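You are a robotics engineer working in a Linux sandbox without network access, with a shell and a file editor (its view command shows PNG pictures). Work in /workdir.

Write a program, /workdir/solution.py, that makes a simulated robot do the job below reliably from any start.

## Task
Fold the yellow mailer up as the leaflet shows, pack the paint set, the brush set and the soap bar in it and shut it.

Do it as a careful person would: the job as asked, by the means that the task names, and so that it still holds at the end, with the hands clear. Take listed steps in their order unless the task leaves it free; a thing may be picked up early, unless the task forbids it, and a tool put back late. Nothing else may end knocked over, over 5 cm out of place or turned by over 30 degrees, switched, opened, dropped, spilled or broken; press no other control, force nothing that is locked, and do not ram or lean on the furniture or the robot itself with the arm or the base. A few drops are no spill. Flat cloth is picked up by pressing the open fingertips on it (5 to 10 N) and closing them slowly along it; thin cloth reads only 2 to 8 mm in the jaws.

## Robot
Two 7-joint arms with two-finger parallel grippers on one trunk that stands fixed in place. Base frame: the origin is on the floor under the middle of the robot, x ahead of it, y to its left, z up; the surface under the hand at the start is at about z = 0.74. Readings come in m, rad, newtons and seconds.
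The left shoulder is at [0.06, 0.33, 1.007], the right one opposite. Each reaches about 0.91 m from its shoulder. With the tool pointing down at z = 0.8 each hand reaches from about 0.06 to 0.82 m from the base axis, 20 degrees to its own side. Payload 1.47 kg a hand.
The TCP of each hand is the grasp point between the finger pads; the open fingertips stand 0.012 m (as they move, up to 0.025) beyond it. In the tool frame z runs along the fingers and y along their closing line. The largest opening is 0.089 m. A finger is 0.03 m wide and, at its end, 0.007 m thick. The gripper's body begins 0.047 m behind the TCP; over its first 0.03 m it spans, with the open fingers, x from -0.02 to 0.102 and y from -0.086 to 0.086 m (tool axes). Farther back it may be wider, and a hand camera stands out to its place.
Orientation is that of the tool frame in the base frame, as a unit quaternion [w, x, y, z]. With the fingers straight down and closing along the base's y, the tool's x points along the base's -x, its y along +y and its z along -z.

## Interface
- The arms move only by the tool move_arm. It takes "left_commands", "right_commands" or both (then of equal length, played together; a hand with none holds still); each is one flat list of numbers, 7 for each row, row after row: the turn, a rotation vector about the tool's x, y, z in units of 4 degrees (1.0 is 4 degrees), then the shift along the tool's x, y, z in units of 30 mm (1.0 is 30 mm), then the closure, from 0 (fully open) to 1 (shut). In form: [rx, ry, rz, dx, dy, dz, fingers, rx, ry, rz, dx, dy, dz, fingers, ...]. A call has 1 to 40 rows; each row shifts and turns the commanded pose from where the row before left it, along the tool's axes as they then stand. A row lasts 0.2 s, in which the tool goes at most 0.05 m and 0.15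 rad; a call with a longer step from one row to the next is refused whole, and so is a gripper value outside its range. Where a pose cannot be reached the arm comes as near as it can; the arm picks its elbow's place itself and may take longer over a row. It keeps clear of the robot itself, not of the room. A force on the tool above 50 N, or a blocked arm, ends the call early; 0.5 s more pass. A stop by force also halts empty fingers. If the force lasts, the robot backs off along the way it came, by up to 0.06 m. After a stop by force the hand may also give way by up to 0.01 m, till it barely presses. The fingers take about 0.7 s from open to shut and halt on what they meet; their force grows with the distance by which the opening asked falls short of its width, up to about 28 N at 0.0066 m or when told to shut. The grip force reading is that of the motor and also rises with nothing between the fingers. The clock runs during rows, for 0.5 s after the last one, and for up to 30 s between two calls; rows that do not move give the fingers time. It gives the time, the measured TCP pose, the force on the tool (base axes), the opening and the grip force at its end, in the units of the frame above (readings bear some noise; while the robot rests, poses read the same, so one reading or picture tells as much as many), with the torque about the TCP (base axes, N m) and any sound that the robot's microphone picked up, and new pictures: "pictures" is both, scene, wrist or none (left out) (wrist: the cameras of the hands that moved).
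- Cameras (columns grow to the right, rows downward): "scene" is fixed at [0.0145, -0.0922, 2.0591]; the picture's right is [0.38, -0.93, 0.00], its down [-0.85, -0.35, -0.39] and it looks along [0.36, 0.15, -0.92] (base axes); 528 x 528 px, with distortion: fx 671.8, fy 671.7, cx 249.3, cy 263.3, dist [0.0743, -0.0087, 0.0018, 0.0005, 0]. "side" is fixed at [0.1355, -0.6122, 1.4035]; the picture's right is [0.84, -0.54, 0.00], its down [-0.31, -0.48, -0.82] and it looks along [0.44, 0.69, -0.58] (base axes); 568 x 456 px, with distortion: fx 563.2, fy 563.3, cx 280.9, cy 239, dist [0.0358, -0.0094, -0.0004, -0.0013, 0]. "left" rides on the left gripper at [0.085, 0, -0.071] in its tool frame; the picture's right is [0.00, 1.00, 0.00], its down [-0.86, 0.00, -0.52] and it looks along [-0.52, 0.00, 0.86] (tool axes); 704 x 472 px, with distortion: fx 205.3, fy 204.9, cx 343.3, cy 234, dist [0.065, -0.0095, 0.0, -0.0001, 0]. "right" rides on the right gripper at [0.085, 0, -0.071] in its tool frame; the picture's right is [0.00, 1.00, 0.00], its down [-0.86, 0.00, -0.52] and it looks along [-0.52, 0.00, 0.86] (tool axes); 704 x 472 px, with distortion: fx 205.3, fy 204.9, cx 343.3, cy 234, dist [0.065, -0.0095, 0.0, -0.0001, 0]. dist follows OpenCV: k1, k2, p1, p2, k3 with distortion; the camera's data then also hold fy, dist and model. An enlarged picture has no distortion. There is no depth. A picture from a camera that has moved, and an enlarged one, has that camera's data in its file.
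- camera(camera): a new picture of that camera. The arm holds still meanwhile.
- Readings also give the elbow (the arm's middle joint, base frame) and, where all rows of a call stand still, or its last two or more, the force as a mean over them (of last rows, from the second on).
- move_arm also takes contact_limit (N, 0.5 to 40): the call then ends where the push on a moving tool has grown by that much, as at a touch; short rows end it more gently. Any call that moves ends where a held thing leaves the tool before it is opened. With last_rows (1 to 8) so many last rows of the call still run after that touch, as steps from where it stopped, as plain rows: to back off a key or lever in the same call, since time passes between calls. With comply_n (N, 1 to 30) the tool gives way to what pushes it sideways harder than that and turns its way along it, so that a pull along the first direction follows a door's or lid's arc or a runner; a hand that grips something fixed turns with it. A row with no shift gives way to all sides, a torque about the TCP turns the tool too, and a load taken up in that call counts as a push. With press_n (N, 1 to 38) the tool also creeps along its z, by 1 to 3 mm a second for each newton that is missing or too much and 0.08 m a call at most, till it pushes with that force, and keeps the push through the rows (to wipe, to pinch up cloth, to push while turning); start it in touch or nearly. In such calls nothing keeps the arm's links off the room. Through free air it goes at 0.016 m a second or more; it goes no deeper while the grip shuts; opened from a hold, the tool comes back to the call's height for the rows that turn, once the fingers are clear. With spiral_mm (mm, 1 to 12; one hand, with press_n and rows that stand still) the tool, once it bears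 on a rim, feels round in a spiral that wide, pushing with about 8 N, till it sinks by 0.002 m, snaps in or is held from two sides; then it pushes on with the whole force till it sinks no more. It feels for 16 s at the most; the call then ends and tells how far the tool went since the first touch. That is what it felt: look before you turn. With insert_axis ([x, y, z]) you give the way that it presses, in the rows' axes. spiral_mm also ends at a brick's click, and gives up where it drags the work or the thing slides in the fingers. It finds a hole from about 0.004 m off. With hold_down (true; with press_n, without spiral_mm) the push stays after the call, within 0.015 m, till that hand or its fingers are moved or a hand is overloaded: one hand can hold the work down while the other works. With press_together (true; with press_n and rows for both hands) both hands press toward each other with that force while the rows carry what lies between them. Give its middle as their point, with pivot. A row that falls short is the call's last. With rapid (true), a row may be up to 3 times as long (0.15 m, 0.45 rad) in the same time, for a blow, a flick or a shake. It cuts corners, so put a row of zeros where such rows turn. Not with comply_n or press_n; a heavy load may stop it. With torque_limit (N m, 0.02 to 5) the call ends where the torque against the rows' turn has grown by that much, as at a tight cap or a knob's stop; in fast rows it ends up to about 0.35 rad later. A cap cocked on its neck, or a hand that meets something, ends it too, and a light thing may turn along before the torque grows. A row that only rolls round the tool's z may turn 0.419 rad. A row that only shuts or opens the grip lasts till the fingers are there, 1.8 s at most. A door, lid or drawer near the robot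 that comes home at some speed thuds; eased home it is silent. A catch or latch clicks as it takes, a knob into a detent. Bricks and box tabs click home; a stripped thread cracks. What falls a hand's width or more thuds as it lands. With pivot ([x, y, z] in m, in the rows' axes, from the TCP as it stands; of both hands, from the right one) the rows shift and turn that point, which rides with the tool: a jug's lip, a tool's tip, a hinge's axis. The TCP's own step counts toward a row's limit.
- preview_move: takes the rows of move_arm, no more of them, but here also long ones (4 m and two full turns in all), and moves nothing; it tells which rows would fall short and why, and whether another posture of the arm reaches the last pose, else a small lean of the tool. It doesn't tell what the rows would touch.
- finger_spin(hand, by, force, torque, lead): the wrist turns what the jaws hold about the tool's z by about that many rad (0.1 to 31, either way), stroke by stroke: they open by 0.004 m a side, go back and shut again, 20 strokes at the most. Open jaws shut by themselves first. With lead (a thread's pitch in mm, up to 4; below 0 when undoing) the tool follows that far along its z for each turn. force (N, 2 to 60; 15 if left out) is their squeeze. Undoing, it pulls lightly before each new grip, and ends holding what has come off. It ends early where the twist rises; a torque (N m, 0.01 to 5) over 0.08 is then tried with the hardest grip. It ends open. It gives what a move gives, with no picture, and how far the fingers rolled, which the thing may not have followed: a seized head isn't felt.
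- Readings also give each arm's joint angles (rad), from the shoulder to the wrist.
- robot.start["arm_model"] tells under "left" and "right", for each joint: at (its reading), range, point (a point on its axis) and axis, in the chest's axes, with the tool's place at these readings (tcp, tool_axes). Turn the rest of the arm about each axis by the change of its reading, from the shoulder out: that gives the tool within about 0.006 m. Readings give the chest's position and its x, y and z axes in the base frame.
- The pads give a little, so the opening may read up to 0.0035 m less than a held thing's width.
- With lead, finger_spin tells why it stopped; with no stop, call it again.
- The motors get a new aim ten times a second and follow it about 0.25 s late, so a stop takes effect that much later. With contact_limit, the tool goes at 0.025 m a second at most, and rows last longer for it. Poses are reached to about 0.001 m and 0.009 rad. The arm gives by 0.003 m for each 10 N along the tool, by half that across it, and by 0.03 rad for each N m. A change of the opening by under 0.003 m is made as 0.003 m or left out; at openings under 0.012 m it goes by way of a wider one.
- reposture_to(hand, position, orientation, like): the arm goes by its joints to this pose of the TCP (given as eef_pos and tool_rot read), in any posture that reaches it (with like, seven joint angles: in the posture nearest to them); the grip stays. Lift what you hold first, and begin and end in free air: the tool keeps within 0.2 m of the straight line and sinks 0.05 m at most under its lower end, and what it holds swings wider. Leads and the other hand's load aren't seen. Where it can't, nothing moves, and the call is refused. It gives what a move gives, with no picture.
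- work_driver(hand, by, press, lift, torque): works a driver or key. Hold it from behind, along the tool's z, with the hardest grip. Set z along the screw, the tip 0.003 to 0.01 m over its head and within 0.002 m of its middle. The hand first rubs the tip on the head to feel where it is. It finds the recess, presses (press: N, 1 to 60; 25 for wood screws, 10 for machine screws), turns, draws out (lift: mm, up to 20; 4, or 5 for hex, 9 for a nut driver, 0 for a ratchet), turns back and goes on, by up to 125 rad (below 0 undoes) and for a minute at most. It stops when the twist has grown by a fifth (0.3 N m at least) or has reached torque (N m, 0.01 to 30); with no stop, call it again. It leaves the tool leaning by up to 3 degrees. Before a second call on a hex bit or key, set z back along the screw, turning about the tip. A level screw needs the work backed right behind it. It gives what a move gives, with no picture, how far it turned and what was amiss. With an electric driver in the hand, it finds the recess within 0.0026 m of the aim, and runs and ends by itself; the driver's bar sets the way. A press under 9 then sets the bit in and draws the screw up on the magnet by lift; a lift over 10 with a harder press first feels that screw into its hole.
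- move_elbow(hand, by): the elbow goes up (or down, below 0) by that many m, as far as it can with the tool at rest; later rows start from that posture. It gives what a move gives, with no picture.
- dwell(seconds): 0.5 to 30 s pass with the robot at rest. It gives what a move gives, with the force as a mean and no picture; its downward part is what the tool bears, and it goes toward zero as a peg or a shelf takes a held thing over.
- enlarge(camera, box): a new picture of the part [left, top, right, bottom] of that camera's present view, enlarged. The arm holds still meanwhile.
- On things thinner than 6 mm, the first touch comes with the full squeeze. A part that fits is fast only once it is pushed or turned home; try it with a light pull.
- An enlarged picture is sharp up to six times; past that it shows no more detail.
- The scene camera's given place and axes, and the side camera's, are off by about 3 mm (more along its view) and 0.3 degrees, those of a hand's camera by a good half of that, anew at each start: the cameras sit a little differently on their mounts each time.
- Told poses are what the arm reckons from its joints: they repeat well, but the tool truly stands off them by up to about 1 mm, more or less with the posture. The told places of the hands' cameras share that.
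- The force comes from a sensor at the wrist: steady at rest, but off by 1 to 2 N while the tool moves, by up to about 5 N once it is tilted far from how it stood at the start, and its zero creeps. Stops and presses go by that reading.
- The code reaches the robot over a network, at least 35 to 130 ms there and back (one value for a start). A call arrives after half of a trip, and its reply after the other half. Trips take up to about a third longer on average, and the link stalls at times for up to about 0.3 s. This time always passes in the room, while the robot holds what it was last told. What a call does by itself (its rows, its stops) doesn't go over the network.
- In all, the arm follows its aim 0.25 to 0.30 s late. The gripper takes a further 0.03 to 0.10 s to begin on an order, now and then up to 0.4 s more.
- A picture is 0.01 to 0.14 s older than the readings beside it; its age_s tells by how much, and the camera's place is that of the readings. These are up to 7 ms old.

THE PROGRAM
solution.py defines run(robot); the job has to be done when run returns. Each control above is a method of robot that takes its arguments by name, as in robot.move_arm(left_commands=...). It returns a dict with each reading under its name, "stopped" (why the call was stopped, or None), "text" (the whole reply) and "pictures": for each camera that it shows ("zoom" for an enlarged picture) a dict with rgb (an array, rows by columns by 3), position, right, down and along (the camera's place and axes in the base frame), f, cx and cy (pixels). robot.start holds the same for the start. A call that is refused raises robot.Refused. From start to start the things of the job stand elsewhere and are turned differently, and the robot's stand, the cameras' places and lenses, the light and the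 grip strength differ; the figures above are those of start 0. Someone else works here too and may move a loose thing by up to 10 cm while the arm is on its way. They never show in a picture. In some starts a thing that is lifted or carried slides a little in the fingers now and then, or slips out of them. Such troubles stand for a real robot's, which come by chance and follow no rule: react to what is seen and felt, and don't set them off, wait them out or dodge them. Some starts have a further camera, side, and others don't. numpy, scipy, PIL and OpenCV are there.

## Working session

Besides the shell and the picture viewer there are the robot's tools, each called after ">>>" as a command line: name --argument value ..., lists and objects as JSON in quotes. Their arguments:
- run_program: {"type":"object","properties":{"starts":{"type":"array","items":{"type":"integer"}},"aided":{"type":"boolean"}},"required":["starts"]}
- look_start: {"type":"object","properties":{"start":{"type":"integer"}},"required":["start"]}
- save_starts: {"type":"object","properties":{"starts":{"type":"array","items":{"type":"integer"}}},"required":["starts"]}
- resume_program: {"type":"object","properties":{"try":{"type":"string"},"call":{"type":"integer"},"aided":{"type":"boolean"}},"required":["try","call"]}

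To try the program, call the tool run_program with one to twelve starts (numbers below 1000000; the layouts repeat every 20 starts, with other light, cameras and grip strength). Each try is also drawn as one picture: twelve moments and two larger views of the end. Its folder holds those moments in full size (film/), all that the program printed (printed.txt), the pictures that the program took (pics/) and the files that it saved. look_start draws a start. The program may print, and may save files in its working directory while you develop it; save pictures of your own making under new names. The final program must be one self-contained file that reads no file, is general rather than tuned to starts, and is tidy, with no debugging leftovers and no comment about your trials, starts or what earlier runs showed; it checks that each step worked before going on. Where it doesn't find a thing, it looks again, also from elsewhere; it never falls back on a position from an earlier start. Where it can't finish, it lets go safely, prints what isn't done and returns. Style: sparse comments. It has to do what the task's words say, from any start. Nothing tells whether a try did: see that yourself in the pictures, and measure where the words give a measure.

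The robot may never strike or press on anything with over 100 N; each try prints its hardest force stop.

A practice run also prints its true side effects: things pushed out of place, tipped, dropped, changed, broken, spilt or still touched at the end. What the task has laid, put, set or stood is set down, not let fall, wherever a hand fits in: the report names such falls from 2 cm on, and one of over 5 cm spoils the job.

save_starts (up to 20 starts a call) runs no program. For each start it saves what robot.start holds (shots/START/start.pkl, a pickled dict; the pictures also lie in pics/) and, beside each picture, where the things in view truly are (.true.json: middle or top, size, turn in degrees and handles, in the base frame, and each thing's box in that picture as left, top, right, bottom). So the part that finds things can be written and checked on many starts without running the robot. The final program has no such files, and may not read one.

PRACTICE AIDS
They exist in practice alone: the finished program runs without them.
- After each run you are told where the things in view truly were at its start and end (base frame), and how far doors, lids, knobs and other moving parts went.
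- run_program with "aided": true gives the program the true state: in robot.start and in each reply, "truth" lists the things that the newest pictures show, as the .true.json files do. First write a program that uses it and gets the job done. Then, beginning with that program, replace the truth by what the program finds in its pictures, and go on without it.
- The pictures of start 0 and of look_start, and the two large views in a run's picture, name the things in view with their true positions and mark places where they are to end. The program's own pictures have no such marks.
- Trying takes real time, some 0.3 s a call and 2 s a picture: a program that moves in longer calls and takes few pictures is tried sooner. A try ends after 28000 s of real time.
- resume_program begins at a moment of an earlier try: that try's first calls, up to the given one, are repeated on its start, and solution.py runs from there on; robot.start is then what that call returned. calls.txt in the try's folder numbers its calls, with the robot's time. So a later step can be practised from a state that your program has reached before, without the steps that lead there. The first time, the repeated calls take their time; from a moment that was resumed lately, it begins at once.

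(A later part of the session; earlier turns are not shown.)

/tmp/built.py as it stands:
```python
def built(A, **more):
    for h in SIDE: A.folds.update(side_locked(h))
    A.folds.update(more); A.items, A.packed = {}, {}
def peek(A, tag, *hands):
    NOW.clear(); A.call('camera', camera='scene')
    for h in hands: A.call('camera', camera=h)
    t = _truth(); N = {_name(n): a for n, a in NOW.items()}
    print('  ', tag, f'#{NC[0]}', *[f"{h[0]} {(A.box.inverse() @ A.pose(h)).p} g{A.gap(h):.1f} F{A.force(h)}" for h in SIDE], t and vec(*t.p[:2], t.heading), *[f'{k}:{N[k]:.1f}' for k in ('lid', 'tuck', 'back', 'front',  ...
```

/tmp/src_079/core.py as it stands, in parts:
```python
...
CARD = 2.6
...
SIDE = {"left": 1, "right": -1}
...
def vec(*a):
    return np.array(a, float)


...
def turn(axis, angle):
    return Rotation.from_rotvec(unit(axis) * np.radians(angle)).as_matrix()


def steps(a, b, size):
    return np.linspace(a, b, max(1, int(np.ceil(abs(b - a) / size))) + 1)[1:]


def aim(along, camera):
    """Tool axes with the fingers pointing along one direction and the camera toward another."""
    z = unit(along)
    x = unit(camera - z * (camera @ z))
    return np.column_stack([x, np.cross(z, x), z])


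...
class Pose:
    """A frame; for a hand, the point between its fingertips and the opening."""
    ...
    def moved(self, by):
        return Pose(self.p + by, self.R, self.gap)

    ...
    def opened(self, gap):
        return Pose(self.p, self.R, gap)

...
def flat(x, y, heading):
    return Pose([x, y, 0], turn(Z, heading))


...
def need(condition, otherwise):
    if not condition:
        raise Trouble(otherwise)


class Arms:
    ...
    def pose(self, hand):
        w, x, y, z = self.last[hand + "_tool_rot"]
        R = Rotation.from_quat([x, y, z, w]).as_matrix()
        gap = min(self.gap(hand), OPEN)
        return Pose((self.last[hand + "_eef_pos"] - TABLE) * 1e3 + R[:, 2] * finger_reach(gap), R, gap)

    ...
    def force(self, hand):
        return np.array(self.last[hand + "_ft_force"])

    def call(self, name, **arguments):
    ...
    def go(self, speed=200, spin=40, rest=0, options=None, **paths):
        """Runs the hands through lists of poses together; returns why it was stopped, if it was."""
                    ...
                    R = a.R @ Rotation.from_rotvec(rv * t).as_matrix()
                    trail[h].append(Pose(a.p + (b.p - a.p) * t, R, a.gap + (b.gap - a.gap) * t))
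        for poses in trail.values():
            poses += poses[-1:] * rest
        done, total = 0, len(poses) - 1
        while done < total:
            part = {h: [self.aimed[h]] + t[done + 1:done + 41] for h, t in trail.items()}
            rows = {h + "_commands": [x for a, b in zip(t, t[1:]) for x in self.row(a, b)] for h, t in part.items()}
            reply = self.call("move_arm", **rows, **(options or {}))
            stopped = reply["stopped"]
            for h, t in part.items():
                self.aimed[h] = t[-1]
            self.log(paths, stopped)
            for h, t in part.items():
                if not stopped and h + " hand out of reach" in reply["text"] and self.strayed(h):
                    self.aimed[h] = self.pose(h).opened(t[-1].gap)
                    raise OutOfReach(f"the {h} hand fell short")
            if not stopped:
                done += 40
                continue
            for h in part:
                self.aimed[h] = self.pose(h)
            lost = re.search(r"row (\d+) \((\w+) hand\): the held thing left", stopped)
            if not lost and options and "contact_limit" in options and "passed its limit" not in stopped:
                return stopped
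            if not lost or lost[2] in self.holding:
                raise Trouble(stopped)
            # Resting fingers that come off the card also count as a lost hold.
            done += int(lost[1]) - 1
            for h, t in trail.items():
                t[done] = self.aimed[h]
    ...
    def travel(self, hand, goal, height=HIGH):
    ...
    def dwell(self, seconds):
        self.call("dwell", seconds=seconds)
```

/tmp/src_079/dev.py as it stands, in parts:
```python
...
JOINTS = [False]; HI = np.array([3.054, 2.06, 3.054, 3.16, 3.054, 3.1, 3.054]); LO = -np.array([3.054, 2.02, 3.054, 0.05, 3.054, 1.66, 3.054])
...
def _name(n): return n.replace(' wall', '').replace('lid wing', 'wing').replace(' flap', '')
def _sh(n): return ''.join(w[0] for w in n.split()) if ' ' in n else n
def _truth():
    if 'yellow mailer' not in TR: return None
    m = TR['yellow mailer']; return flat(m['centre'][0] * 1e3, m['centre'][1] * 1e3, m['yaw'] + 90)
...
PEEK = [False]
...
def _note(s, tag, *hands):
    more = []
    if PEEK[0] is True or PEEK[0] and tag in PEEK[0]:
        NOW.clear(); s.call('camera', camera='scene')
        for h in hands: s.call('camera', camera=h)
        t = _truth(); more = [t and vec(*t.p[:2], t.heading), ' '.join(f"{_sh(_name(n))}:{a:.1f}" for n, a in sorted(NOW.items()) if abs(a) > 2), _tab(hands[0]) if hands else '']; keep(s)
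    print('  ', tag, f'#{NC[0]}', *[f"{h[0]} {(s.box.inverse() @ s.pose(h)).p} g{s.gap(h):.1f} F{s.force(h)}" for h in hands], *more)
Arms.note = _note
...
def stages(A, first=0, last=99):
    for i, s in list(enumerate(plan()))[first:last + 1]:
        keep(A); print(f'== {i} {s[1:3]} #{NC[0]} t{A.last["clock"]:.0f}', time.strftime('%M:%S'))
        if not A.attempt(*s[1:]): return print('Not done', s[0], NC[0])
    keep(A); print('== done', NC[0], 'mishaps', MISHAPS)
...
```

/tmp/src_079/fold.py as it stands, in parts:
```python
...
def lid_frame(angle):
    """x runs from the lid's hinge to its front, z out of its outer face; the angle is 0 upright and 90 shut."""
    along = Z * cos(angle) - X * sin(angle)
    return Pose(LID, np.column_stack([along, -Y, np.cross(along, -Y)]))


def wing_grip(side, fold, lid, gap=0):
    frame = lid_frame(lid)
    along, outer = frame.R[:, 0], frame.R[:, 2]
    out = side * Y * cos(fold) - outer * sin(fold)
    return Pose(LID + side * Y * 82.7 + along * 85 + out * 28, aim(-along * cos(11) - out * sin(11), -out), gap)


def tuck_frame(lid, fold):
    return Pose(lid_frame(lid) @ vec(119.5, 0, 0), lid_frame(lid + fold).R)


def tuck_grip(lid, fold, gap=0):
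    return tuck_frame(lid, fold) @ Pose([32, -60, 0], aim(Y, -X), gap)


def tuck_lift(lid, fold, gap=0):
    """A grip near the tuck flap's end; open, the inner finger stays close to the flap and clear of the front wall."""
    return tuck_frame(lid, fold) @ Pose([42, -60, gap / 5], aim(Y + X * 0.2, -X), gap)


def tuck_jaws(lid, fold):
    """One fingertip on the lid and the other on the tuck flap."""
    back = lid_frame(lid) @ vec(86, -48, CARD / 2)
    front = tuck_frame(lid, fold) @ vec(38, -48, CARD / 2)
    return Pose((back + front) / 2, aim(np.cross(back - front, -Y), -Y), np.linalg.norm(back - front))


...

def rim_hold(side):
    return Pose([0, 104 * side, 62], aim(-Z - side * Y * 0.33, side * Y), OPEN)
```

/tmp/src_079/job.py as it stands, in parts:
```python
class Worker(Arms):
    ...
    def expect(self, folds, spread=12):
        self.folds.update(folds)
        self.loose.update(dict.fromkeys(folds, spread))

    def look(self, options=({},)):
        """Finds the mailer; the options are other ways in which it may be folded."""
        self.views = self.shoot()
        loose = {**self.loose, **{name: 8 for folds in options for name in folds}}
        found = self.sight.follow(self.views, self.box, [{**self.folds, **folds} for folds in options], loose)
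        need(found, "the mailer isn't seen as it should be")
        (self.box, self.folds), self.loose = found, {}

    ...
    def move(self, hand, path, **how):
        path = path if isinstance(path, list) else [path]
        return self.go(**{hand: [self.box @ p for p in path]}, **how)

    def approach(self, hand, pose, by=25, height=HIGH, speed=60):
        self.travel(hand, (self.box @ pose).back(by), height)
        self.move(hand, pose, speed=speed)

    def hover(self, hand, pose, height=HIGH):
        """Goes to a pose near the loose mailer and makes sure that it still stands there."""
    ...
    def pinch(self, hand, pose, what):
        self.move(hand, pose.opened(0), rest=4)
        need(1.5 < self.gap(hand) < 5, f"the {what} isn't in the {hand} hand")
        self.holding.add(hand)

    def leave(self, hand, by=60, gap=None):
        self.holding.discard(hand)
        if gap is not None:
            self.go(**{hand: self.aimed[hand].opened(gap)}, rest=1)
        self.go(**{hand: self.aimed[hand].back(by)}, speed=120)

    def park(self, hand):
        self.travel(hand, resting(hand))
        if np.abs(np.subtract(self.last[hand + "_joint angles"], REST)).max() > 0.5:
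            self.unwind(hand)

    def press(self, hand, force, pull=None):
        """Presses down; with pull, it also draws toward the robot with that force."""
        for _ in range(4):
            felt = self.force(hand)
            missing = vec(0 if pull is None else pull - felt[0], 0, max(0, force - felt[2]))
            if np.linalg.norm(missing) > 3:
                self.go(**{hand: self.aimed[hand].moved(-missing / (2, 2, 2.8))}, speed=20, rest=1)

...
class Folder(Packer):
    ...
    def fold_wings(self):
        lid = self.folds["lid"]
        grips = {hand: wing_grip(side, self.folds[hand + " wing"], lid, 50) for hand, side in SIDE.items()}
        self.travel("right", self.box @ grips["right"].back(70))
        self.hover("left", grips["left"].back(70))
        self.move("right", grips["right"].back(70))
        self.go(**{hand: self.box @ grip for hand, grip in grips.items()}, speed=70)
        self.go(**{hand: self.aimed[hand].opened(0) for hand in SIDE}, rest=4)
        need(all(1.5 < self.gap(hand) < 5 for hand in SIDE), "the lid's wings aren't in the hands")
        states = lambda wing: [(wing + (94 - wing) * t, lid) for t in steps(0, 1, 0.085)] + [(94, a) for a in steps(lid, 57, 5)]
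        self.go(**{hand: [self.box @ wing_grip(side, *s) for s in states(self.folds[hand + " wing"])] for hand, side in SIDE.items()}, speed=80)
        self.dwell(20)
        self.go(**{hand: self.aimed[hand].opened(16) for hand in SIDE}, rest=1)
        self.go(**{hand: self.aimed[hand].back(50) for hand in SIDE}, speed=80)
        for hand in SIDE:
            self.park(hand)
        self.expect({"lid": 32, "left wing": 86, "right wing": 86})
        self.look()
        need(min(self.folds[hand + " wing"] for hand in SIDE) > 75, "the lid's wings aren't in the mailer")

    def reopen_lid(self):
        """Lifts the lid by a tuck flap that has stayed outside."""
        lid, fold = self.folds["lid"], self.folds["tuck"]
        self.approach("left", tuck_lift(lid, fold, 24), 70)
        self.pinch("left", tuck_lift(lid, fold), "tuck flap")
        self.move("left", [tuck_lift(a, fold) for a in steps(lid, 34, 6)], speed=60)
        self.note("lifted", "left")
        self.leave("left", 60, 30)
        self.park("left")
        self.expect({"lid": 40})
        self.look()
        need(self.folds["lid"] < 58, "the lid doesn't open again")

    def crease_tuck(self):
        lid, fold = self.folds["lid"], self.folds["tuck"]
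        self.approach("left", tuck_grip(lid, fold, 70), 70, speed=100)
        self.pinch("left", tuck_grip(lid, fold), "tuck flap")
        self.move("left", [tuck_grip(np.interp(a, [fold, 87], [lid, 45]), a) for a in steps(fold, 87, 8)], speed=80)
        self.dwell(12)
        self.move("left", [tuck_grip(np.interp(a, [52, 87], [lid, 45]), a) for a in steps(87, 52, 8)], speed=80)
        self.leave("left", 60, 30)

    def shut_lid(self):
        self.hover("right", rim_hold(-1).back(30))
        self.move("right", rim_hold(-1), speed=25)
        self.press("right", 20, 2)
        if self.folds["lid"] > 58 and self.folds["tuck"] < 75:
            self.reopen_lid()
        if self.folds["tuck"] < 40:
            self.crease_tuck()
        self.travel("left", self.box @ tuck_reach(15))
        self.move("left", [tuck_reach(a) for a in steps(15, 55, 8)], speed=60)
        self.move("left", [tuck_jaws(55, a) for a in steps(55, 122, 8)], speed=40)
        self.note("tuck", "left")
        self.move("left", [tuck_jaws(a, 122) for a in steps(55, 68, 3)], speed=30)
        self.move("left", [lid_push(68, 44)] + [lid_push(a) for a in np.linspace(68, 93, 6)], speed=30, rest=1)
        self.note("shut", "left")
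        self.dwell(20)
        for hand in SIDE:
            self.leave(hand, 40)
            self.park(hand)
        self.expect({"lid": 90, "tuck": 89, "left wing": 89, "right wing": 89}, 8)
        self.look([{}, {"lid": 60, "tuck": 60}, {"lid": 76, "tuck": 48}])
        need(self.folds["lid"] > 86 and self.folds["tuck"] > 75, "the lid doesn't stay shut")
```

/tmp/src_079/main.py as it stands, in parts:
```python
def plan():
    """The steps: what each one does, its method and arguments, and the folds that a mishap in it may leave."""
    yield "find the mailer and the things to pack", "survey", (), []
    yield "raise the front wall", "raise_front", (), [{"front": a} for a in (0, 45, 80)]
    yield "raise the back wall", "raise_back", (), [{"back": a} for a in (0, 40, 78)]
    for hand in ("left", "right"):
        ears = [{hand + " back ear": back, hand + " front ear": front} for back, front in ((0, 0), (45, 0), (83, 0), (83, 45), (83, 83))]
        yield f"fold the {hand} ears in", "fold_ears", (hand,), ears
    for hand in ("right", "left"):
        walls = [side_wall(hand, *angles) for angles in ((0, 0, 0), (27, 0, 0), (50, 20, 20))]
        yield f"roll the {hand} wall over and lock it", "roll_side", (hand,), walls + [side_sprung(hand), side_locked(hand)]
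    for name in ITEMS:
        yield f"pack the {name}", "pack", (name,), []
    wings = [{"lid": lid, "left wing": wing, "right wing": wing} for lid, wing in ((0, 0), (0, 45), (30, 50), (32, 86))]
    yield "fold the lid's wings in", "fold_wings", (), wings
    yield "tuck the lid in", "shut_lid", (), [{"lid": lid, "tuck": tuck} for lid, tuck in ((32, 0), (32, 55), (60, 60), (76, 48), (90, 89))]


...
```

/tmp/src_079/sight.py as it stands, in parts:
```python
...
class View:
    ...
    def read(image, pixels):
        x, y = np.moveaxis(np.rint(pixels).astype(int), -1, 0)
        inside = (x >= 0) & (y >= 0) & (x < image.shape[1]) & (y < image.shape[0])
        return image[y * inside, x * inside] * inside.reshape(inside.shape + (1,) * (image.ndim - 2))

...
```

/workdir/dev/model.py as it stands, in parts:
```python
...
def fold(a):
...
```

View /tmp/a.png

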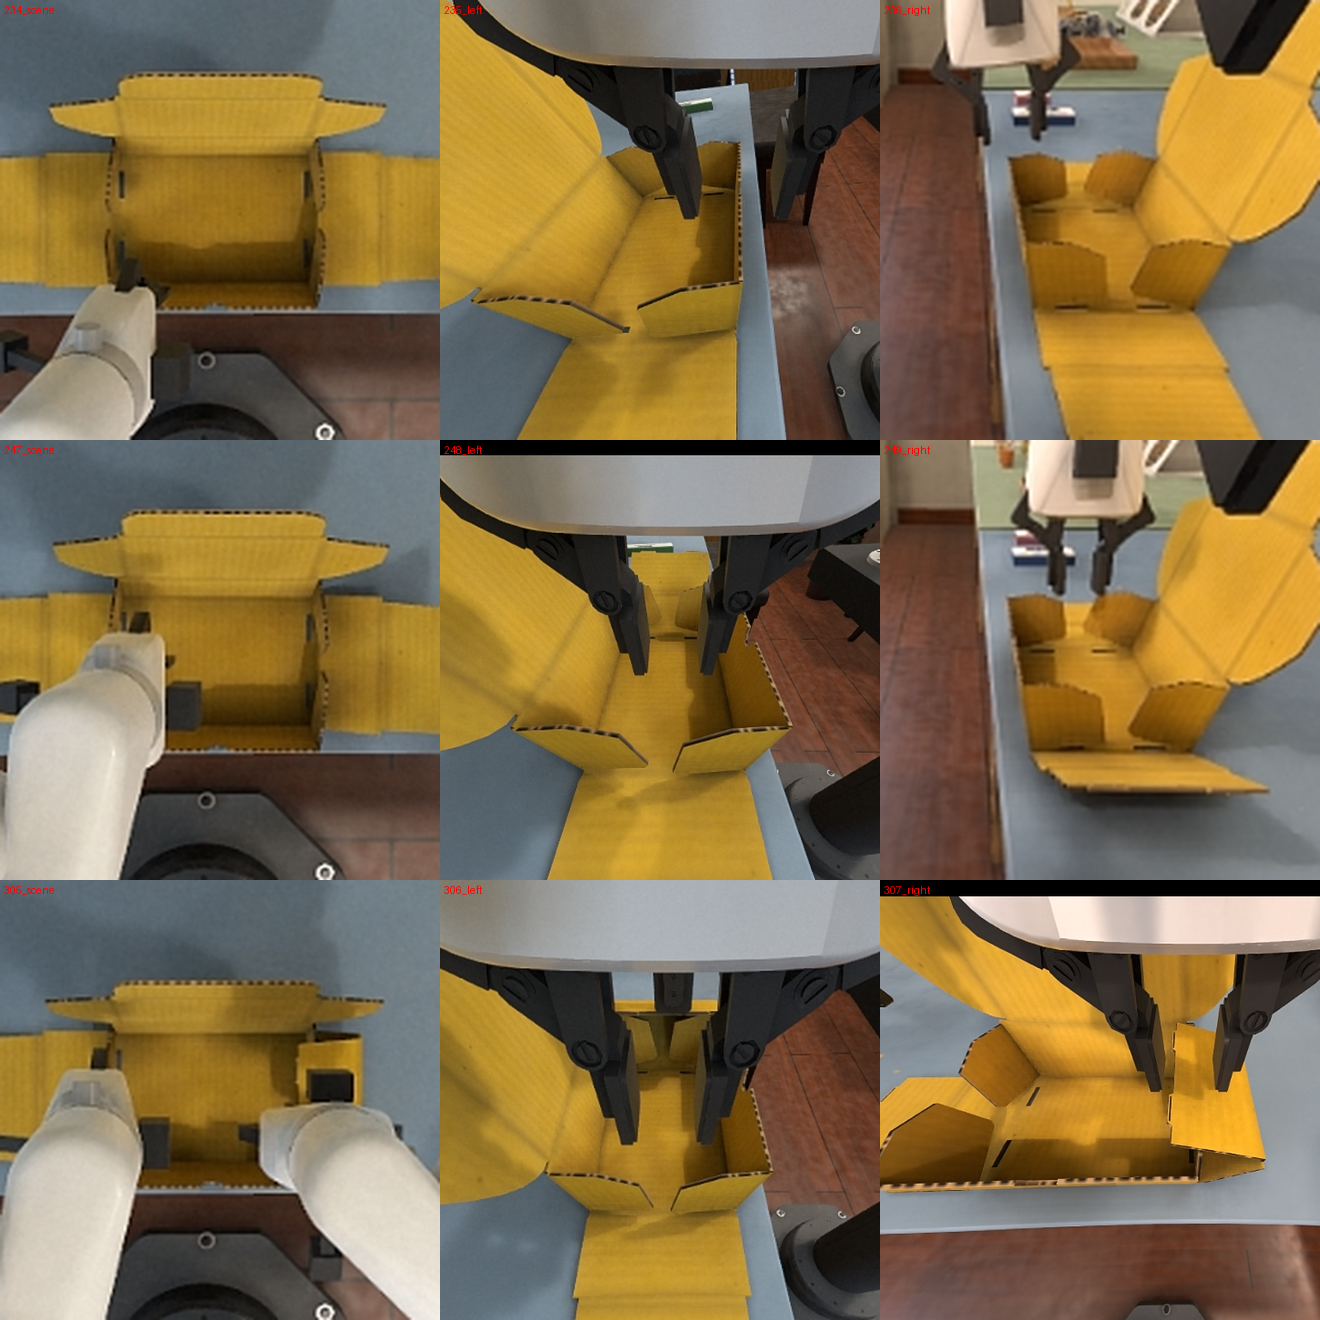

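```bash
cd /workdir; python3 - <<'E'
import re
p='src/fold.py'; s=open(p).read()
a=s.index('def tuck_jaws'); b=s.index('def rim_hold')
s=s[:a]+'''def tuck_jaws(lid, fold, down=38):
    """One fingertip on the lid and the other on the tuck flap, so far down from its crease."""
    back = lid_frame(lid) @ vec(86, -48, CARD / 2)
    front = tuck_frame(lid, fold) @ vec(down, -48, CARD / 2)
    return Pose((back + front) / 2, aim(np.cross(back - front, -Y), -Y), np.linalg.norm(back - front))


def tuck_reach(lid):
    """The same jaws on their way down, the front fingertip over the tuck flap."""
    tip = lambda a: tuck_frame(a, 55) @ vec(38, 0, 0)
    return tuck_jaws(44, 55).moved(tip(lid) - tip(44))


def tuck_in(lid):
    """The front fingertip rides up the flap as it enters, and so stays clear of the front wall."""
    return tuck_jaws(lid, np.interp(lid, [63, 74], [120, 100]), np.interp(lid, [58, 74], [38, 23]))


def lid_push(lid):
    across = turn(Y, -8) @ X
    return Pose(lid_frame(lid) @ vec(86, -48, CARD / 2) - across * 33, aim(np.cross(across, -Y), -Y), 66)


'''+s[b:]
open(p,'w').write(s)
p='src/job.py'; s=open(p).read()
a=s.index('        if self.folds["lid"] > 58 and self.folds["tuck"] < 75:'); b=s.index('        self.note("shut", "left")')
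s=s[:a]+'''        if self.folds["lid"] > 50 and self.folds["tuck"] < 75:
            self.reopen_lid()
        if self.folds["tuck"] < 75:
            self.crease_tuck()
        self.travel("left", self.box @ tuck_reach(15))
        self.move("left", [tuck_reach(a) for a in steps(15, 44, 8)], speed=60)
        self.move("left", [tuck_jaws(44, a) for a in steps(55, 120, 5)], speed=40)
        self.note("tuck", "left")
        self.move("left", [tuck_in(a) for a in steps(44, 74, 2.5)], speed=30)
        self.note("in", "left")
        self.move("left", [lid_push(a) for a in np.linspace(80, 93, 4)], speed=30, rest=1)
'''+s[b:]
open(p,'w').write(s)
p='src/core.py'; s=open(p).read()
s=s.replace('''            reply = self.call("move_arm", **rows, **(options or {}))
''','''            borne = {h: self.force(h)[2] for h in SIDE if h not in paths}
            reply = self.call("move_arm", **rows, **(options or {}))
''')
s=s.replace('''            lost = re.search(r"row''','''            for h, force in borne.items():
                # A stop also ends the push of the hand that stands still.
                if force > 8 and self.force(h)[2] < force / 2:
                    pressing, self.aimed[h] = self.aimed[h], self.pose(h).opened(self.aimed[h].gap)
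                    self.go(**{h: pressing}, speed=30)
                    self.note("pressed again", h)
            lost = re.search(r"row''')
open(p,'w').write(s)
E
cat >> /tmp/built.py <<'E'
def old_reach(lid):
    tip = lambda a: tuck_frame(a, 55) @ vec(38, 0, 0)
    return tuck_jaws(55, 55).moved(tip(lid) - tip(55))
def tucktest(A, dx=0, dz=0, many=True):
    built(A, lid=32, **{'left wing': 86, 'right wing': 86})
    P = lambda tag: peek(A, tag, 'left', 'right'); P('start'); t = _truth()
    A.aimed['right'] = t @ rim_hold(-1).moved(vec(-5, 0, -12))
    A.box = t.moved(vec(dx, 0, dz))
    A.travel("left", A.box @ tuck_reach(15), 0)
    A.move("left", [tuck_reach(a) for a in steps(15, 44, 8)], speed=60); P('down')
    for a, b in ((55, 80), (80, 100), (100, 120)) if many else ((55, 120),):
        A.move("left", [tuck_jaws(44, x) for x in steps(a, b, 5)], speed=40); P(f'tuck{b}')
    for a, b in ((44, 59), (59, 64), (64, 69), (69, 74)) if many else ((44, 74),):
        A.move("left", [tuck_in(x) for x in steps(a, b, 2.5)], speed=30); P(f'lid{b}')
    if many: A.move("left", lid_push(80), speed=30); P('open')
    A.move("left", [lid_push(a) for a in np.linspace(80, 93, 4)], speed=30, rest=1); P('shut')
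E
(cat /tmp/built.py; echo "def trial(A): tucktest(A)") | ./mk
```

```text
(no output)
```

>>> resume_program --try "079_start67" --call 347 --aided true

```text
start 67: the program crashed; ended at 718 s after 3 calls; force stops 0; side effects: kit box lid is still touched; kit box right side is still touched; kit box right roll is still touched; picture: runs/086_start67/film.png
truly, at the start (base frame, m): yellow mailer middle [0.434, 0.061, 0.741], turned -92.0 degrees; paint set middle [0.402, 0.424, 0.749], turned -21.0 degrees; yellow mailer inside top [0.438, 0.061, 0.743], turned -92.0 degrees; brush set middle [0.354, -0.272, 0.748], turned -60.0 degrees; soap bar middle [0.509, 0.372, 0.749], turned -100.0 degrees; yellow mailer right outer wall middle [0.428, -0.064, 0.741], turned to 0.0 degrees (shut 90.0, open 0.0); yellow mailer right front ear middle [0.337, -0.052, 0.741], turned to -0.0 degrees (shut 90.0, open 0.0); yellow mailer right wall top middle [0.427, -0.098, 0.741], turned to 0.0 degrees (shut 90.0, open 0.0); yellow mailer right inner wall middle [0.426, -0.133, 0.741], turned to 0.0 degrees (shut 90.0, open 0.0); yellow mailer left inner wall middle [0.442, 0.255, 0.741], turned to 0.0 degrees (shut 90.0, open 0.0); yellow mailer left wall top middle [0.44, 0.221, 0.741], turned to 0.0 degrees (shut 90.0, open 0.0); yellow mailer front wall middle [0.341, 0.065, 0.741], turned to 0.0 degrees (shut 90.0, open 0.0); yellow mailer right back ear middle [0.52, -0.06, 0.741], turned to 0.0 degrees (shut 90.0, open 0.0); yellow mailer left outer wall middle [0.439, 0.186, 0.741], turned to 0.0 degrees (shut 90.0, open 0.0); yellow mailer left front ear middle [0.347, 0.182, 0.741], turned to -0.0 degrees (shut 90.0, open 0.0); yellow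 mailer back wall middle [0.527, 0.057, 0.741], turned to -0.0 degrees (shut 90.0, open 0.0)
truly, at the end (base frame, m): yellow mailer middle [0.524, -0.001, 0.741], turned -90.0 degrees; paint set middle [0.523, 0.017, 0.752], turned -179.0 degrees; yellow mailer inside top [0.528, -0.001, 0.743], turned -90.0 degrees; brush set middle [0.513, -0.002, 0.769], turned -90.0 degrees; soap bar middle [0.517, -0.051, 0.752], turned 0.0 degrees; yellow mailer right wall top middle [0.525, -0.092, 0.804], turned to 94.9 degrees (shut 90.0, open 0.0); yellow mailer right lid wing middle [0.536, -0.086, 0.845], turned to 83.3 degrees (shut 90.0, open 0.0); yellow mailer right outer wall middle [0.525, -0.095, 0.773], turned to 89.6 degrees (shut 90.0, open 0.0); yellow mailer right inner wall middle [0.525, -0.088, 0.773], turned to 85.5 degrees (shut 90.0, open 0.0); yellow mailer tuck flap middle [0.498, -0.002, 0.912], turned to 50.7 degrees (shut 90.0, open 0.0); yellow mailer lid middle [0.556, -0.001, 0.856], turned to 30.9 degrees (shut 90.0, open 0.0); yellow mailer left lid wing middle [0.535, 0.083, 0.845], turned to 83.8 degrees (shut 90.0, open 0.0); yellow mailer front wall middle [0.463, -0.002, 0.773], turned to 89.5 degrees (shut 90.0, open 0.0); yellow mailer back wall middle [0.586, -0.001, 0.773], turned to 89.6 degrees (shut 90.0, open 0.0); yellow mailer left wall top middle [0.524, 0.089, 0.804], turned to 92.5 degrees (shut 90.0, open 0.0); yellow mailer left inner wall middle [0.524, 0.085, 0.773], turned to 86.8 degrees (shut 90.0, open 0.0)
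truly, parts that move: yellow mailer right outer wall turns from 90 (shut) to 0 (open) degrees: 0 at the start, 0 to 89.6 on the way, 89.6 at the end; yellow mailer right front ear turns from 90 (shut) to 0 (open) degrees: -0 at the start, -0 to -0 on the way, -0 at the end; yellow mailer right wall top turns from 90 (shut) to 0 (open) degrees: 0 at the start, 0 to 94.9 on the way, 94.9 at the end; yellow mailer right inner wall turns from 90 (shut) to 0 (open) degrees: 0 at the start, 0 to 85.5 on the way, 85.5 at the end; yellow mailer left inner wall turns from 90 (shut) to 0 (open) degrees: 0 at the start, 0 to 86.8 on the way, 86.8 at the end; yellow mailer left wall top turns from 90 (shut) to 0 (open) degrees: 0 at the start, 0 to 92.5 on the way, 92.5 at the end; yellow mailer front wall turns from 90 (shut) to 0 (open) degrees: 0 at the start, 0 to 89.5 on the way, 89.5 at the end; yellow mailer right back ear turns from 90 (shut) to 0 (open) degrees: 0 at the start, 0 to 0 on the way, 0 at the end
Traceback (most recent call last):
  File "solution.py", line 1555, in run
    try: trial(A)
         ~~~~~^^^
  File "solution.py", line 1582, in trial
    def trial(A): tucktest(A)
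                  ~~~~~~~~^^^
  File "solution.py", line 1571, in tucktest
    P = lambda tag: peek(A, tag, 'left', 'right'); P('start'); t = _truth()
                                                   ~^^^^^^^^^
  File "solution.py", line 1571, in <lambda>
    P = lambda tag: peek(A, tag, 'left', 'right'); P('start'); t = _truth()
                    ~~~~^^^^^^^^^^^^^^^^^^^^^^^^^
  File "solution.py", line 1565, in peek
    print('  ', tag, f'#{NC[0]}', *[f"{h[0]} {(A.box.inverse() @ A.pose(h)).p} g{A.gap(h):.1f} F{A.force(h)}" for h in SIDE], t and vec(*t.p[:2], t.heading), *[f'{k}:{N[k]:.1f}' for k in ('lid', 'tuck', 'back', 'front', 'left wing', 'right wing') if k in N])
                                               ^^^^^^^^^^^^^
AttributeError: 'NoneType' object has no attribute 'inverse'
```

```bash
cd /workdir; cat runs/086_start67/log.txt | sed 's/ back:.*//; s/ front:.*//'
```

```text
(no output)
```

```bash
cd /workdir; sed -i "s/    P = lambda tag: peek(A, tag, 'left', 'right'); P('start')/    A.box = flat(525, 0, 0); P = lambda tag: peek(A, tag, 'left', 'right'); P('start')/" /tmp/built.py; (cat /tmp/built.py; echo "def trial(A): tucktest(A)") | ./mk
```

```text
(no output)
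```

>>> resume_program --try "079_start67" --call 347 --aided true

```text
start 67: the program ran to its end; ended at 738 s after 44 calls; force stops 0; side effects: kit box lid is still touched; kit box right side is still touched; kit box right roll is still touched; picture: runs/087_start67/film.png
truly, at the start (base frame, m): yellow mailer middle [0.434, 0.061, 0.741], turned -92.0 degrees; paint set middle [0.402, 0.424, 0.749], turned -21.0 degrees; yellow mailer inside top [0.438, 0.061, 0.743], turned -92.0 degrees; brush set middle [0.354, -0.272, 0.748], turned -60.0 degrees; soap bar middle [0.509, 0.372, 0.749], turned -100.0 degrees; yellow mailer right outer wall middle [0.428, -0.064, 0.741], turned to 0.0 degrees (shut 90.0, open 0.0); yellow mailer right front ear middle [0.337, -0.052, 0.741], turned to -0.0 degrees (shut 90.0, open 0.0); yellow mailer right wall top middle [0.427, -0.098, 0.741], turned to 0.0 degrees (shut 90.0, open 0.0); yellow mailer right inner wall middle [0.426, -0.133, 0.741], turned to 0.0 degrees (shut 90.0, open 0.0); yellow mailer left inner wall middle [0.442, 0.255, 0.741], turned to 0.0 degrees (shut 90.0, open 0.0); yellow mailer left wall top middle [0.44, 0.221, 0.741], turned to 0.0 degrees (shut 90.0, open 0.0); yellow mailer front wall middle [0.341, 0.065, 0.741], turned to 0.0 degrees (shut 90.0, open 0.0); yellow mailer right back ear middle [0.52, -0.06, 0.741], turned to 0.0 degrees (shut 90.0, open 0.0); yellow mailer left outer wall middle [0.439, 0.186, 0.741], turned to 0.0 degrees (shut 90.0, open 0.0); yellow mailer left front ear middle [0.347, 0.182, 0.741], turned to -0.0 degrees (shut 90.0, open 0.0); yellow mailer back wall middle [0.527, 0.057, 0.741], turned to -0.0 degrees (shut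 90.0, open 0.0)
truly, at the end (base frame, m): yellow mailer middle [0.524, -0.001, 0.741], turned -90.0 degrees; yellow mailer right wall top middle [0.525, -0.091, 0.804], turned to 94.9 degrees (shut 90.0, open 0.0); yellow mailer right lid wing middle [0.525, -0.084, 0.779], turned to 87.9 degrees (shut 90.0, open 0.0); yellow mailer right outer wall middle [0.525, -0.095, 0.773], turned to 89.6 degrees (shut 90.0, open 0.0); yellow mailer right inner wall middle [0.525, -0.088, 0.773], turned to 85.5 degrees (shut 90.0, open 0.0); yellow mailer front wall middle [0.462, -0.002, 0.773], turned to 89.2 degrees (shut 90.0, open 0.0); yellow mailer tuck flap middle [0.465, -0.002, 0.772], turned to 88.6 degrees (shut 90.0, open 0.0); yellow mailer left front ear middle [0.489, 0.089, 0.772], turned to 89.5 degrees (shut 90.0, open 0.0); yellow mailer left wall top middle [0.524, 0.089, 0.804], turned to 92.7 degrees (shut 90.0, open 0.0); yellow mailer lid middle [0.525, -0.001, 0.802], turned to 91.0 degrees (shut 90.0, open 0.0); yellow mailer left lid wing middle [0.524, 0.081, 0.779], turned to 89.0 degrees (shut 90.0, open 0.0); yellow mailer left inner wall middle [0.524, 0.085, 0.773], turned to 86.6 degrees (shut 90.0, open 0.0); yellow mailer left outer wall middle [0.524, 0.092, 0.773], turned to 89.6 degrees (shut 90.0, open 0.0); yellow mailer back wall middle [0.585, -0.001, 0.773], turned to 91.2 degrees (shut 90.0, open 0.0); mailer leaflet middle [0.833, 0.034, 0.873], turned -89.0 degrees
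truly, parts that move: yellow mailer right outer wall turns from 90 (shut) to 0 (open) degrees: 0 at the start, 0 to 89.6 on the way, 89.6 at the end; yellow mailer right front ear turns from 90 (shut) to 0 (open) degrees: -0 at the start, -0 to 89.5 on the way, 89.5 at the end; yellow mailer right wall top turns from 90 (shut) to 0 (open) degrees: 0 at the start, 0 to 95.3 on the way, 94.9 at the end; yellow mailer right inner wall turns from 90 (shut) to 0 (open) degrees: 0 at the start, 0 to 85.5 on the way, 85.5 at the end; yellow mailer left inner wall turns from 90 (shut) to 0 (open) degrees: 0 at the start, 0 to 86.8 on the way, 86.6 at the end; yellow mailer left wall top turns from 90 (shut) to 0 (open) degrees: 0 at the start, 0 to 93.4 on the way, 92.7 at the end; yellow mailer front wall turns from 90 (shut) to 0 (open) degrees: 0 at the start, 0 to 89.5 on the way, 89.2 at the end; yellow mailer right back ear turns from 90 (shut) to 0 (open) degrees: 0 at the start, 0 to 0 on the way, 0 at the end
```

```bash
cd /workdir; cat runs/087_start67/log.txt | sed 's/ back:.*//; s/ front:.*//'; (cat /tmp/built.py; echo "def trial(A): tucktest(A, -5, -2)") | ./mk
```

```text
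   start #3 l [ 27.2  48.6 192.2] g65.1 F[ 0.4 -0.6  0.3] r [  -0.8 -103.3   61.8] g89.7 F[-2.5 -2.5 19.7] [524.  -1.   0.] lid:30.9 tuck:50.7
 #5 t722 l [505.4  46.6 149.2] e[ 8.8 -0.2 12.7] a2.3 F[10.2 -0.2 16.1] g66.3 
   down #8 l [-18.6  47.6 149.2] g66.3 F[10.2 -0.2 16.1] r [   0.2 -102.1   61.8] g89.7 F[-1.6 -1.8 19. ] [524.  -1.   1.] lid:32.5 tuck:68.3
   tuck80 #12 l [-26.5  47.4 127.8] g56.2 F[-2.3 -0.7  2.2] r [   0.  -102.1   61.7] g89.7 F[-1.7 -1.8 18.8] [524.  -1.   1.] lid:47.2 tuck:73.8
   tuck100 #16 l [-22.1  47.8 124.1] g48.4 F[-3.3  0.3  2.2] r [   0.  -102.1   61.7] g89.7 F[-1.5 -1.7 18.7] [524.  -1.   0.] lid:47.4 tuck:95.3
   tuck120 #20 l [-16.5  47.3 120.9] g39.4 F[-3.   0.2  2.4] r [   0.  -102.1   61.7] g89.7 F[-1.6 -1.7 18.5] [524.  -1.   0.] lid:47.6 tuck:116.9
   lid59 #24 l [-27.7  47.4  99.9] g38.2 F[-2.4  0.6  4.4] r [   0.  -102.1   61.7] g89.7 F[-1.7 -1.7 18.9] [524.  -1.   0.] lid:58.1 tuck:118.0
   lid64 #28 l [-31.3  47.4  94.7] g37.8 F[-2.6  0.5  4.3] r [   0.  -102.1   61.7] g89.7 F[-1.7 -1.6 18.8] [524.  -1.   0.] lid:62.3 tuck:114.4
   lid69 #32 l [-35.9  47.2  88.7] g37.8 F[-3.   0.5  4.3] r [   0.  -102.1   61.7] g89.7 F[-1.6 -1.4 18.8] [524.  -1.   0.] lid:67.7 tuck:107.5
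   lid74 #36 l [-39.2  47.   82.3] g37.4 F[-1.1 -0.6  3.5] r [   0.  -102.1   61.7] g89.7 F[-1.8 -1.7 18.9] [524.  -1.   0.] lid:73.1 tuck:101.4
   open #40 l [-55.   47.2  76.4] g66.3 F[0.3 0.2 2.6] r [   0.  -102.1   61.7] g89.7 F[-1.6 -1.5 18.2] [524.  -1.   0.] lid:78.5 tuck:99.0
   shut #44 l [-56.5  47.   57.9] g66.7 F[0.  1.2 5.3] r [   0.  -102.1   61.7] g89.7 F[-1.9 -1.6 18.8] [524.  -1.   0.] lid:91.0 tuck:88.6
```

>>> resume_program --try "079_start67" --call 347 --aided true

```text
start 67: the program ran to its end; ended at 738 s after 44 calls; force stops 0; side effects: kit box lid is still touched; kit box right side is still touched; kit box right roll is still touched; picture: runs/088_start67/film.png
truly, at the start (base frame, m): yellow mailer middle [0.434, 0.061, 0.741], turned -92.0 degrees; paint set middle [0.402, 0.424, 0.749], turned -21.0 degrees; yellow mailer inside top [0.438, 0.061, 0.743], turned -92.0 degrees; brush set middle [0.354, -0.272, 0.748], turned -60.0 degrees; soap bar middle [0.509, 0.372, 0.749], turned -100.0 degrees; yellow mailer right outer wall middle [0.428, -0.064, 0.741], turned to 0.0 degrees (shut 90.0, open 0.0); yellow mailer right front ear middle [0.337, -0.052, 0.741], turned to -0.0 degrees (shut 90.0, open 0.0); yellow mailer right wall top middle [0.427, -0.098, 0.741], turned to 0.0 degrees (shut 90.0, open 0.0); yellow mailer right inner wall middle [0.426, -0.133, 0.741], turned to 0.0 degrees (shut 90.0, open 0.0); yellow mailer left inner wall middle [0.442, 0.255, 0.741], turned to 0.0 degrees (shut 90.0, open 0.0); yellow mailer left wall top middle [0.44, 0.221, 0.741], turned to 0.0 degrees (shut 90.0, open 0.0); yellow mailer front wall middle [0.341, 0.065, 0.741], turned to 0.0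 degrees (shut 90.0, open 0.0); yellow mailer right back ear middle [0.52, -0.06, 0.741], turned to 0.0 degrees (shut 90.0, open 0.0); yellow mailer left outer wall middle [0.439, 0.186, 0.741], turned to 0.0 degrees (shut 90.0, open 0.0); yellow mailer left front ear middle [0.347, 0.182, 0.741], turned to -0.0 degrees (shut 90.0, open 0.0); yellow mailer back wall middle [0.527, 0.057, 0.741], turned to -0.0 degrees (shut 90.0, open 0.0)
truly, at the end (base frame, m): yellow mailer middle [0.519, 0.003, 0.741], turned -85.0 degrees; yellow mailer right wall top middle [0.527, -0.087, 0.804], turned to 93.8 degrees (shut 90.0, open 0.0); yellow mailer right outer wall middle [0.527, -0.091, 0.773], turned to 89.6 degrees (shut 90.0, open 0.0); yellow mailer right lid wing middle [0.527, -0.079, 0.779], turned to 89.0 degrees (shut 90.0, open 0.0); yellow mailer right inner wall middle [0.527, -0.083, 0.773], turned to 85.5 degrees (shut 90.0, open 0.0); yellow mailer left front ear middle [0.477, 0.089, 0.772], turned to 89.5 degrees (shut 90.0, open 0.0); yellow mailer front wall middle [0.458, -0.003, 0.773], turned to 89.2 degrees (shut 90.0, open 0.0); yellow mailer tuck flap middle [0.461, -0.002, 0.772], turned to 88.6 degrees (shut 90.0, open 0.0); yellow mailer left wall top middle [0.512, 0.092, 0.804], turned to 92.9 degrees (shut 90.0, open 0.0); yellow mailer lid middle [0.52, 0.003, 0.802], turned to 91.0 degrees (shut 90.0, open 0.0); yellow mailer left lid wing middle [0.513, 0.085, 0.779], turned to 89.0 degrees (shut 90.0, open 0.0); yellow mailer left inner wall middle [0.512, 0.089, 0.773], turned to 86.5 degrees (shut 90.0, open 0.0); yellow mailer left outer wall middle [0.512, 0.096, 0.773], turned to 89.6 degrees (shut 90.0, open 0.0); yellow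 mailer back wall middle [0.58, 0.008, 0.773], turned to 91.2 degrees (shut 90.0, open 0.0); mailer leaflet middle [0.833, 0.034, 0.873], turned -89.0 degrees
truly, parts that move: yellow mailer right outer wall turns from 90 (shut) to 0 (open) degrees: 0 at the start, 0 to 89.6 on the way, 89.6 at the end; yellow mailer right front ear turns from 90 (shut) to 0 (open) degrees: -0 at the start, -0 to 89.5 on the way, 89.5 at the end; yellow mailer right wall top turns from 90 (shut) to 0 (open) degrees: 0 at the start, 0 to 95.4 on the way, 93.8 at the end; yellow mailer right inner wall turns from 90 (shut) to 0 (open) degrees: 0 at the start, 0 to 85.5 on the way, 85.5 at the end; yellow mailer left inner wall turns from 90 (shut) to 0 (open) degrees: 0 at the start, 0 to 86.8 on the way, 86.5 at the end; yellow mailer left wall top turns from 90 (shut) to 0 (open) degrees: 0 at the start, 0 to 93 on the way, 92.9 at the end; yellow mailer front wall turns from 90 (shut) to 0 (open) degrees: 0 at the start, 0 to 89.5 on the way, 89.2 at the end; yellow mailer right back ear turns from 90 (shut) to 0 (open) degrees: 0 at the start, 0 to 0 on the way, 0 at the end
```

```bash
cd /workdir; cat runs/088_start67/log.txt | sed 's/ back:.*//; s/ front:.*//'
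```

```text
   start #3 l [ 27.2  48.6 192.2] g65.1 F[ 0.4 -0.6  0.3] r [  -0.8 -103.3   61.8] g89.7 F[-2.5 -2.5 19.7] [524.  -1.   0.] lid:30.9 tuck:50.7
   down #8 l [-21.7  52.1 143.2] g67.5 F[7.1 5.6 9.8] r [   1.6 -102.4   60.8] g90.1 F[-4.2 -2.9 16.5] [512.   3.   8.] lid:32.8 tuck:84.8
   tuck80 #12 l [-27.8  47.3 128.7] g57.3 F[-2.9 -0.3  3.4] r [   1.5 -102.1   60.4] g90.1 F[-4.  -2.1 15.4] [513.   3.   7.] lid:45.6 tuck:90.6
   tuck100 #16 l [-22.6  47.8 123.9] g48.8 F[-3.3  0.9  3.3] r [   2.5 -101.6   60. ] g89.7 F[-2.7 -1.2 14.3] [518.   2.   5.] lid:49.1 tuck:104.5
   tuck120 #20 l [-17.2  47.3 120.5] g39.4 F[-3.2 -0.2  2.6] r [   2.8 -101.8   59.9] g89.7 F[-2.1 -0.9 14. ] [520.   2.   5.] lid:49.4 tuck:125.0
   lid59 #24 l [-27.8  46.3 100.8] g39.4 F[-1.8 -0.6  4.3] r [   2.8 -101.9   59.9] g89.7 F[-2.3 -1.1 14.1] [520.   2.   5.] lid:58.5 tuck:122.5
   lid64 #28 l [-31.1  45.9  95.6] g37.4 F[-0.9 -1.4  3.6] r [   2.8 -101.8   59.9] g89.7 F[-2.2 -1.1 13.9] [520.   2.   5.] lid:62.5 tuck:121.4
   lid69 #32 l [-35.6  45.7  90. ] g37.4 F[-1.4 -1.5  3.6] r [   2.8 -101.8   59.9] g89.7 F[-2.4 -1.2 14.2] [520.   2.   5.] lid:67.6 tuck:116.3
   lid74 #36 l [-39.1  45.9  82.9] g40.2 F[-2.3 -1.2  3.3] r [   2.8 -101.8   59.9] g89.7 F[-2.3 -1.1 14. ] [520.   2.   5.] lid:73.1 tuck:108.6
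   open #40 l [-56.1  47.5  75.3] g66.3 F[ 0.8 -0.1  2.1] r [   2.6 -101.8   59.8] g89.7 F[-2.7 -1.  14.3] [519.   3.   5.] lid:80.1 tuck:98.0
   shut #44 l [-55.6  47.   59.7] g67.1 F[0.4 1.2 6.5] r [   2.5 -101.7   59.7] g89.7 F[-2.6 -1.2 13.9] [519.   3.   5.] lid:91.0 tuck:88.6
```

```bash
cd /workdir
python3 - <<'E'
p='src/fold.py'; s=open(p).read()
s=s.replace("along * 85 + out * 28","along * 90 + out * 20")
open(p,'w').write(s)
p='src/job.py'; s=open(p).read()
s=s.replace("steps(lid, 57, 5)]","steps(lid, 64, 5)]").replace('self.expect({"lid": 32, "left wing": 86, "right wing": 86})','self.expect({"lid": 37, "left wing": 87, "right wing": 87})')
a=s.index('    def reopen_lid')
s=s[:a]+'''    def reopen_lid(self):
        """Lifts the lid by a tuck flap that has stayed outside."""
        lid, fold = self.folds["lid"], self.folds["tuck"]
        self.approach("left", tuck_lift(lid, fold, 24), 70)
        self.pinch("left", tuck_lift(lid, fold), "tuck flap")
        self.move("left", [tuck_lift(a, fold) for a in steps(lid, 38, 6)], speed=60)
        self.note("lifted", "left")
        self.leave("left", 60, 30)
        self.park("left")
        self.expect({"lid": 44})
        self.look()
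        need(self.folds["lid"] < 56, "the lid doesn't open again")

    def crease_tuck(self):
        """The lid is bent further down, too: if it sprang back, its wings would come to sit on the side walls."""
        state = vec(self.folds["lid"], self.folds["tuck"])
        self.approach("left", tuck_grip(*state, 70), 70, speed=100)
        self.pinch("left", tuck_grip(*state), "tuck flap")
        for goal, seconds in (((45, 87), 12), ((68 if state[0] < 42 else 45, 52), 6), ((43, 52), 1)):
            self.move("left", [tuck_grip(*(state + (goal - state) * t)) for t in steps(0, 1, 0.1)], speed=80)
            self.dwell(seconds)
            self.note("crease", "left")
            state = vec(*goal)
        self.leave("left", 60, 30)
        self.park("left")
        self.expect({"lid": 41, "tuck": 51})
        self.look()
        need(self.folds["tuck"] > 35, "the tuck flap isn't creased")

    def insert_tuck(self):
        if self.folds["lid"] > 56:
            self.reopen_lid()
        self.crease_tuck()
        self.travel("left", self.box @ tuck_reach(15))
        self.move("left", [tuck_reach(a) for a in steps(15, 44, 8)], speed=60)
        self.note("down", "left")
        self.move("left", [tuck_jaws(44, a) for a in steps(55, 120, 5)], speed=40)
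        self.note("tuck", "left")
        self.move("left", [tuck_in(a) for a in steps(44, 74, 2.5)], speed=30)
        self.note("in", "left")

    def shut_lid(self):
        self.hover("right", rim_hold(-1).back(30))
        self.move("right", rim_hold(-1), speed=25)
        self.press("right", 20, 2)
        if self.folds["tuck"] < 75:
            self.insert_tuck()
        else:
            self.travel("left", self.box @ lid_push(60))
        self.move("left", [lid_push(a) for a in np.linspace(80, 93, 4)], speed=30, rest=1)
        self.note("shut", "left")
        self.dwell(20)
        for hand in SIDE:
            self.leave(hand, 40)
            self.park(hand)
        self.expect({"lid": 90, "tuck": 89, "left wing": 89, "right wing": 89}, 8)
        self.look([{}, {"lid": 60, "tuck": 60}, {"lid": 70, "tuck": 38}])
        need(self.folds["lid"] > 86 and self.folds["tuck"] > 75, "the lid doesn't stay shut")
'''
open(p,'w').write(s)
p='src/main.py'; s=open(p).read()
s=s.replace("(32, 86))]","(37, 87))]").replace("((32, 0), (32, 55), (60, 60), (76, 48), (90, 89))","((37, 0), (41, 51), (60, 60), (70, 38), (80, 98), (90, 89))")
open(p,'w').write(s)
p='src/dev.py'; s=open(p).read()
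s=s.replace("""' '.join(f"{_sh(_name(n))}:{a:.1f}" for n, a in sorted(NOW.items()) if abs(a) > 2)""","""' '.join(f"{_sh(_name(n))}:{a:.1f}" for n, a in sorted(NOW.items()) if abs(a) > 2 and (NOW.get('lid', 0) < 15 or re.search('lid|tuck', n)))""")
s=s.replace("""for h in hands], *more)""","""for h in (SIDE if more else hands)], *more)""")
open(p,'w').write(s)
E
(cat /tmp/built.py; cat <<'E'
def trial(A):
    built(A); A.box = flat(525, 0, 0); A.look(); A.look(); PEEK[0] = True; JOINTS[0] = False
    stages(A, 10, 11)
E
) | ./mk
```

```text
(no output)
```

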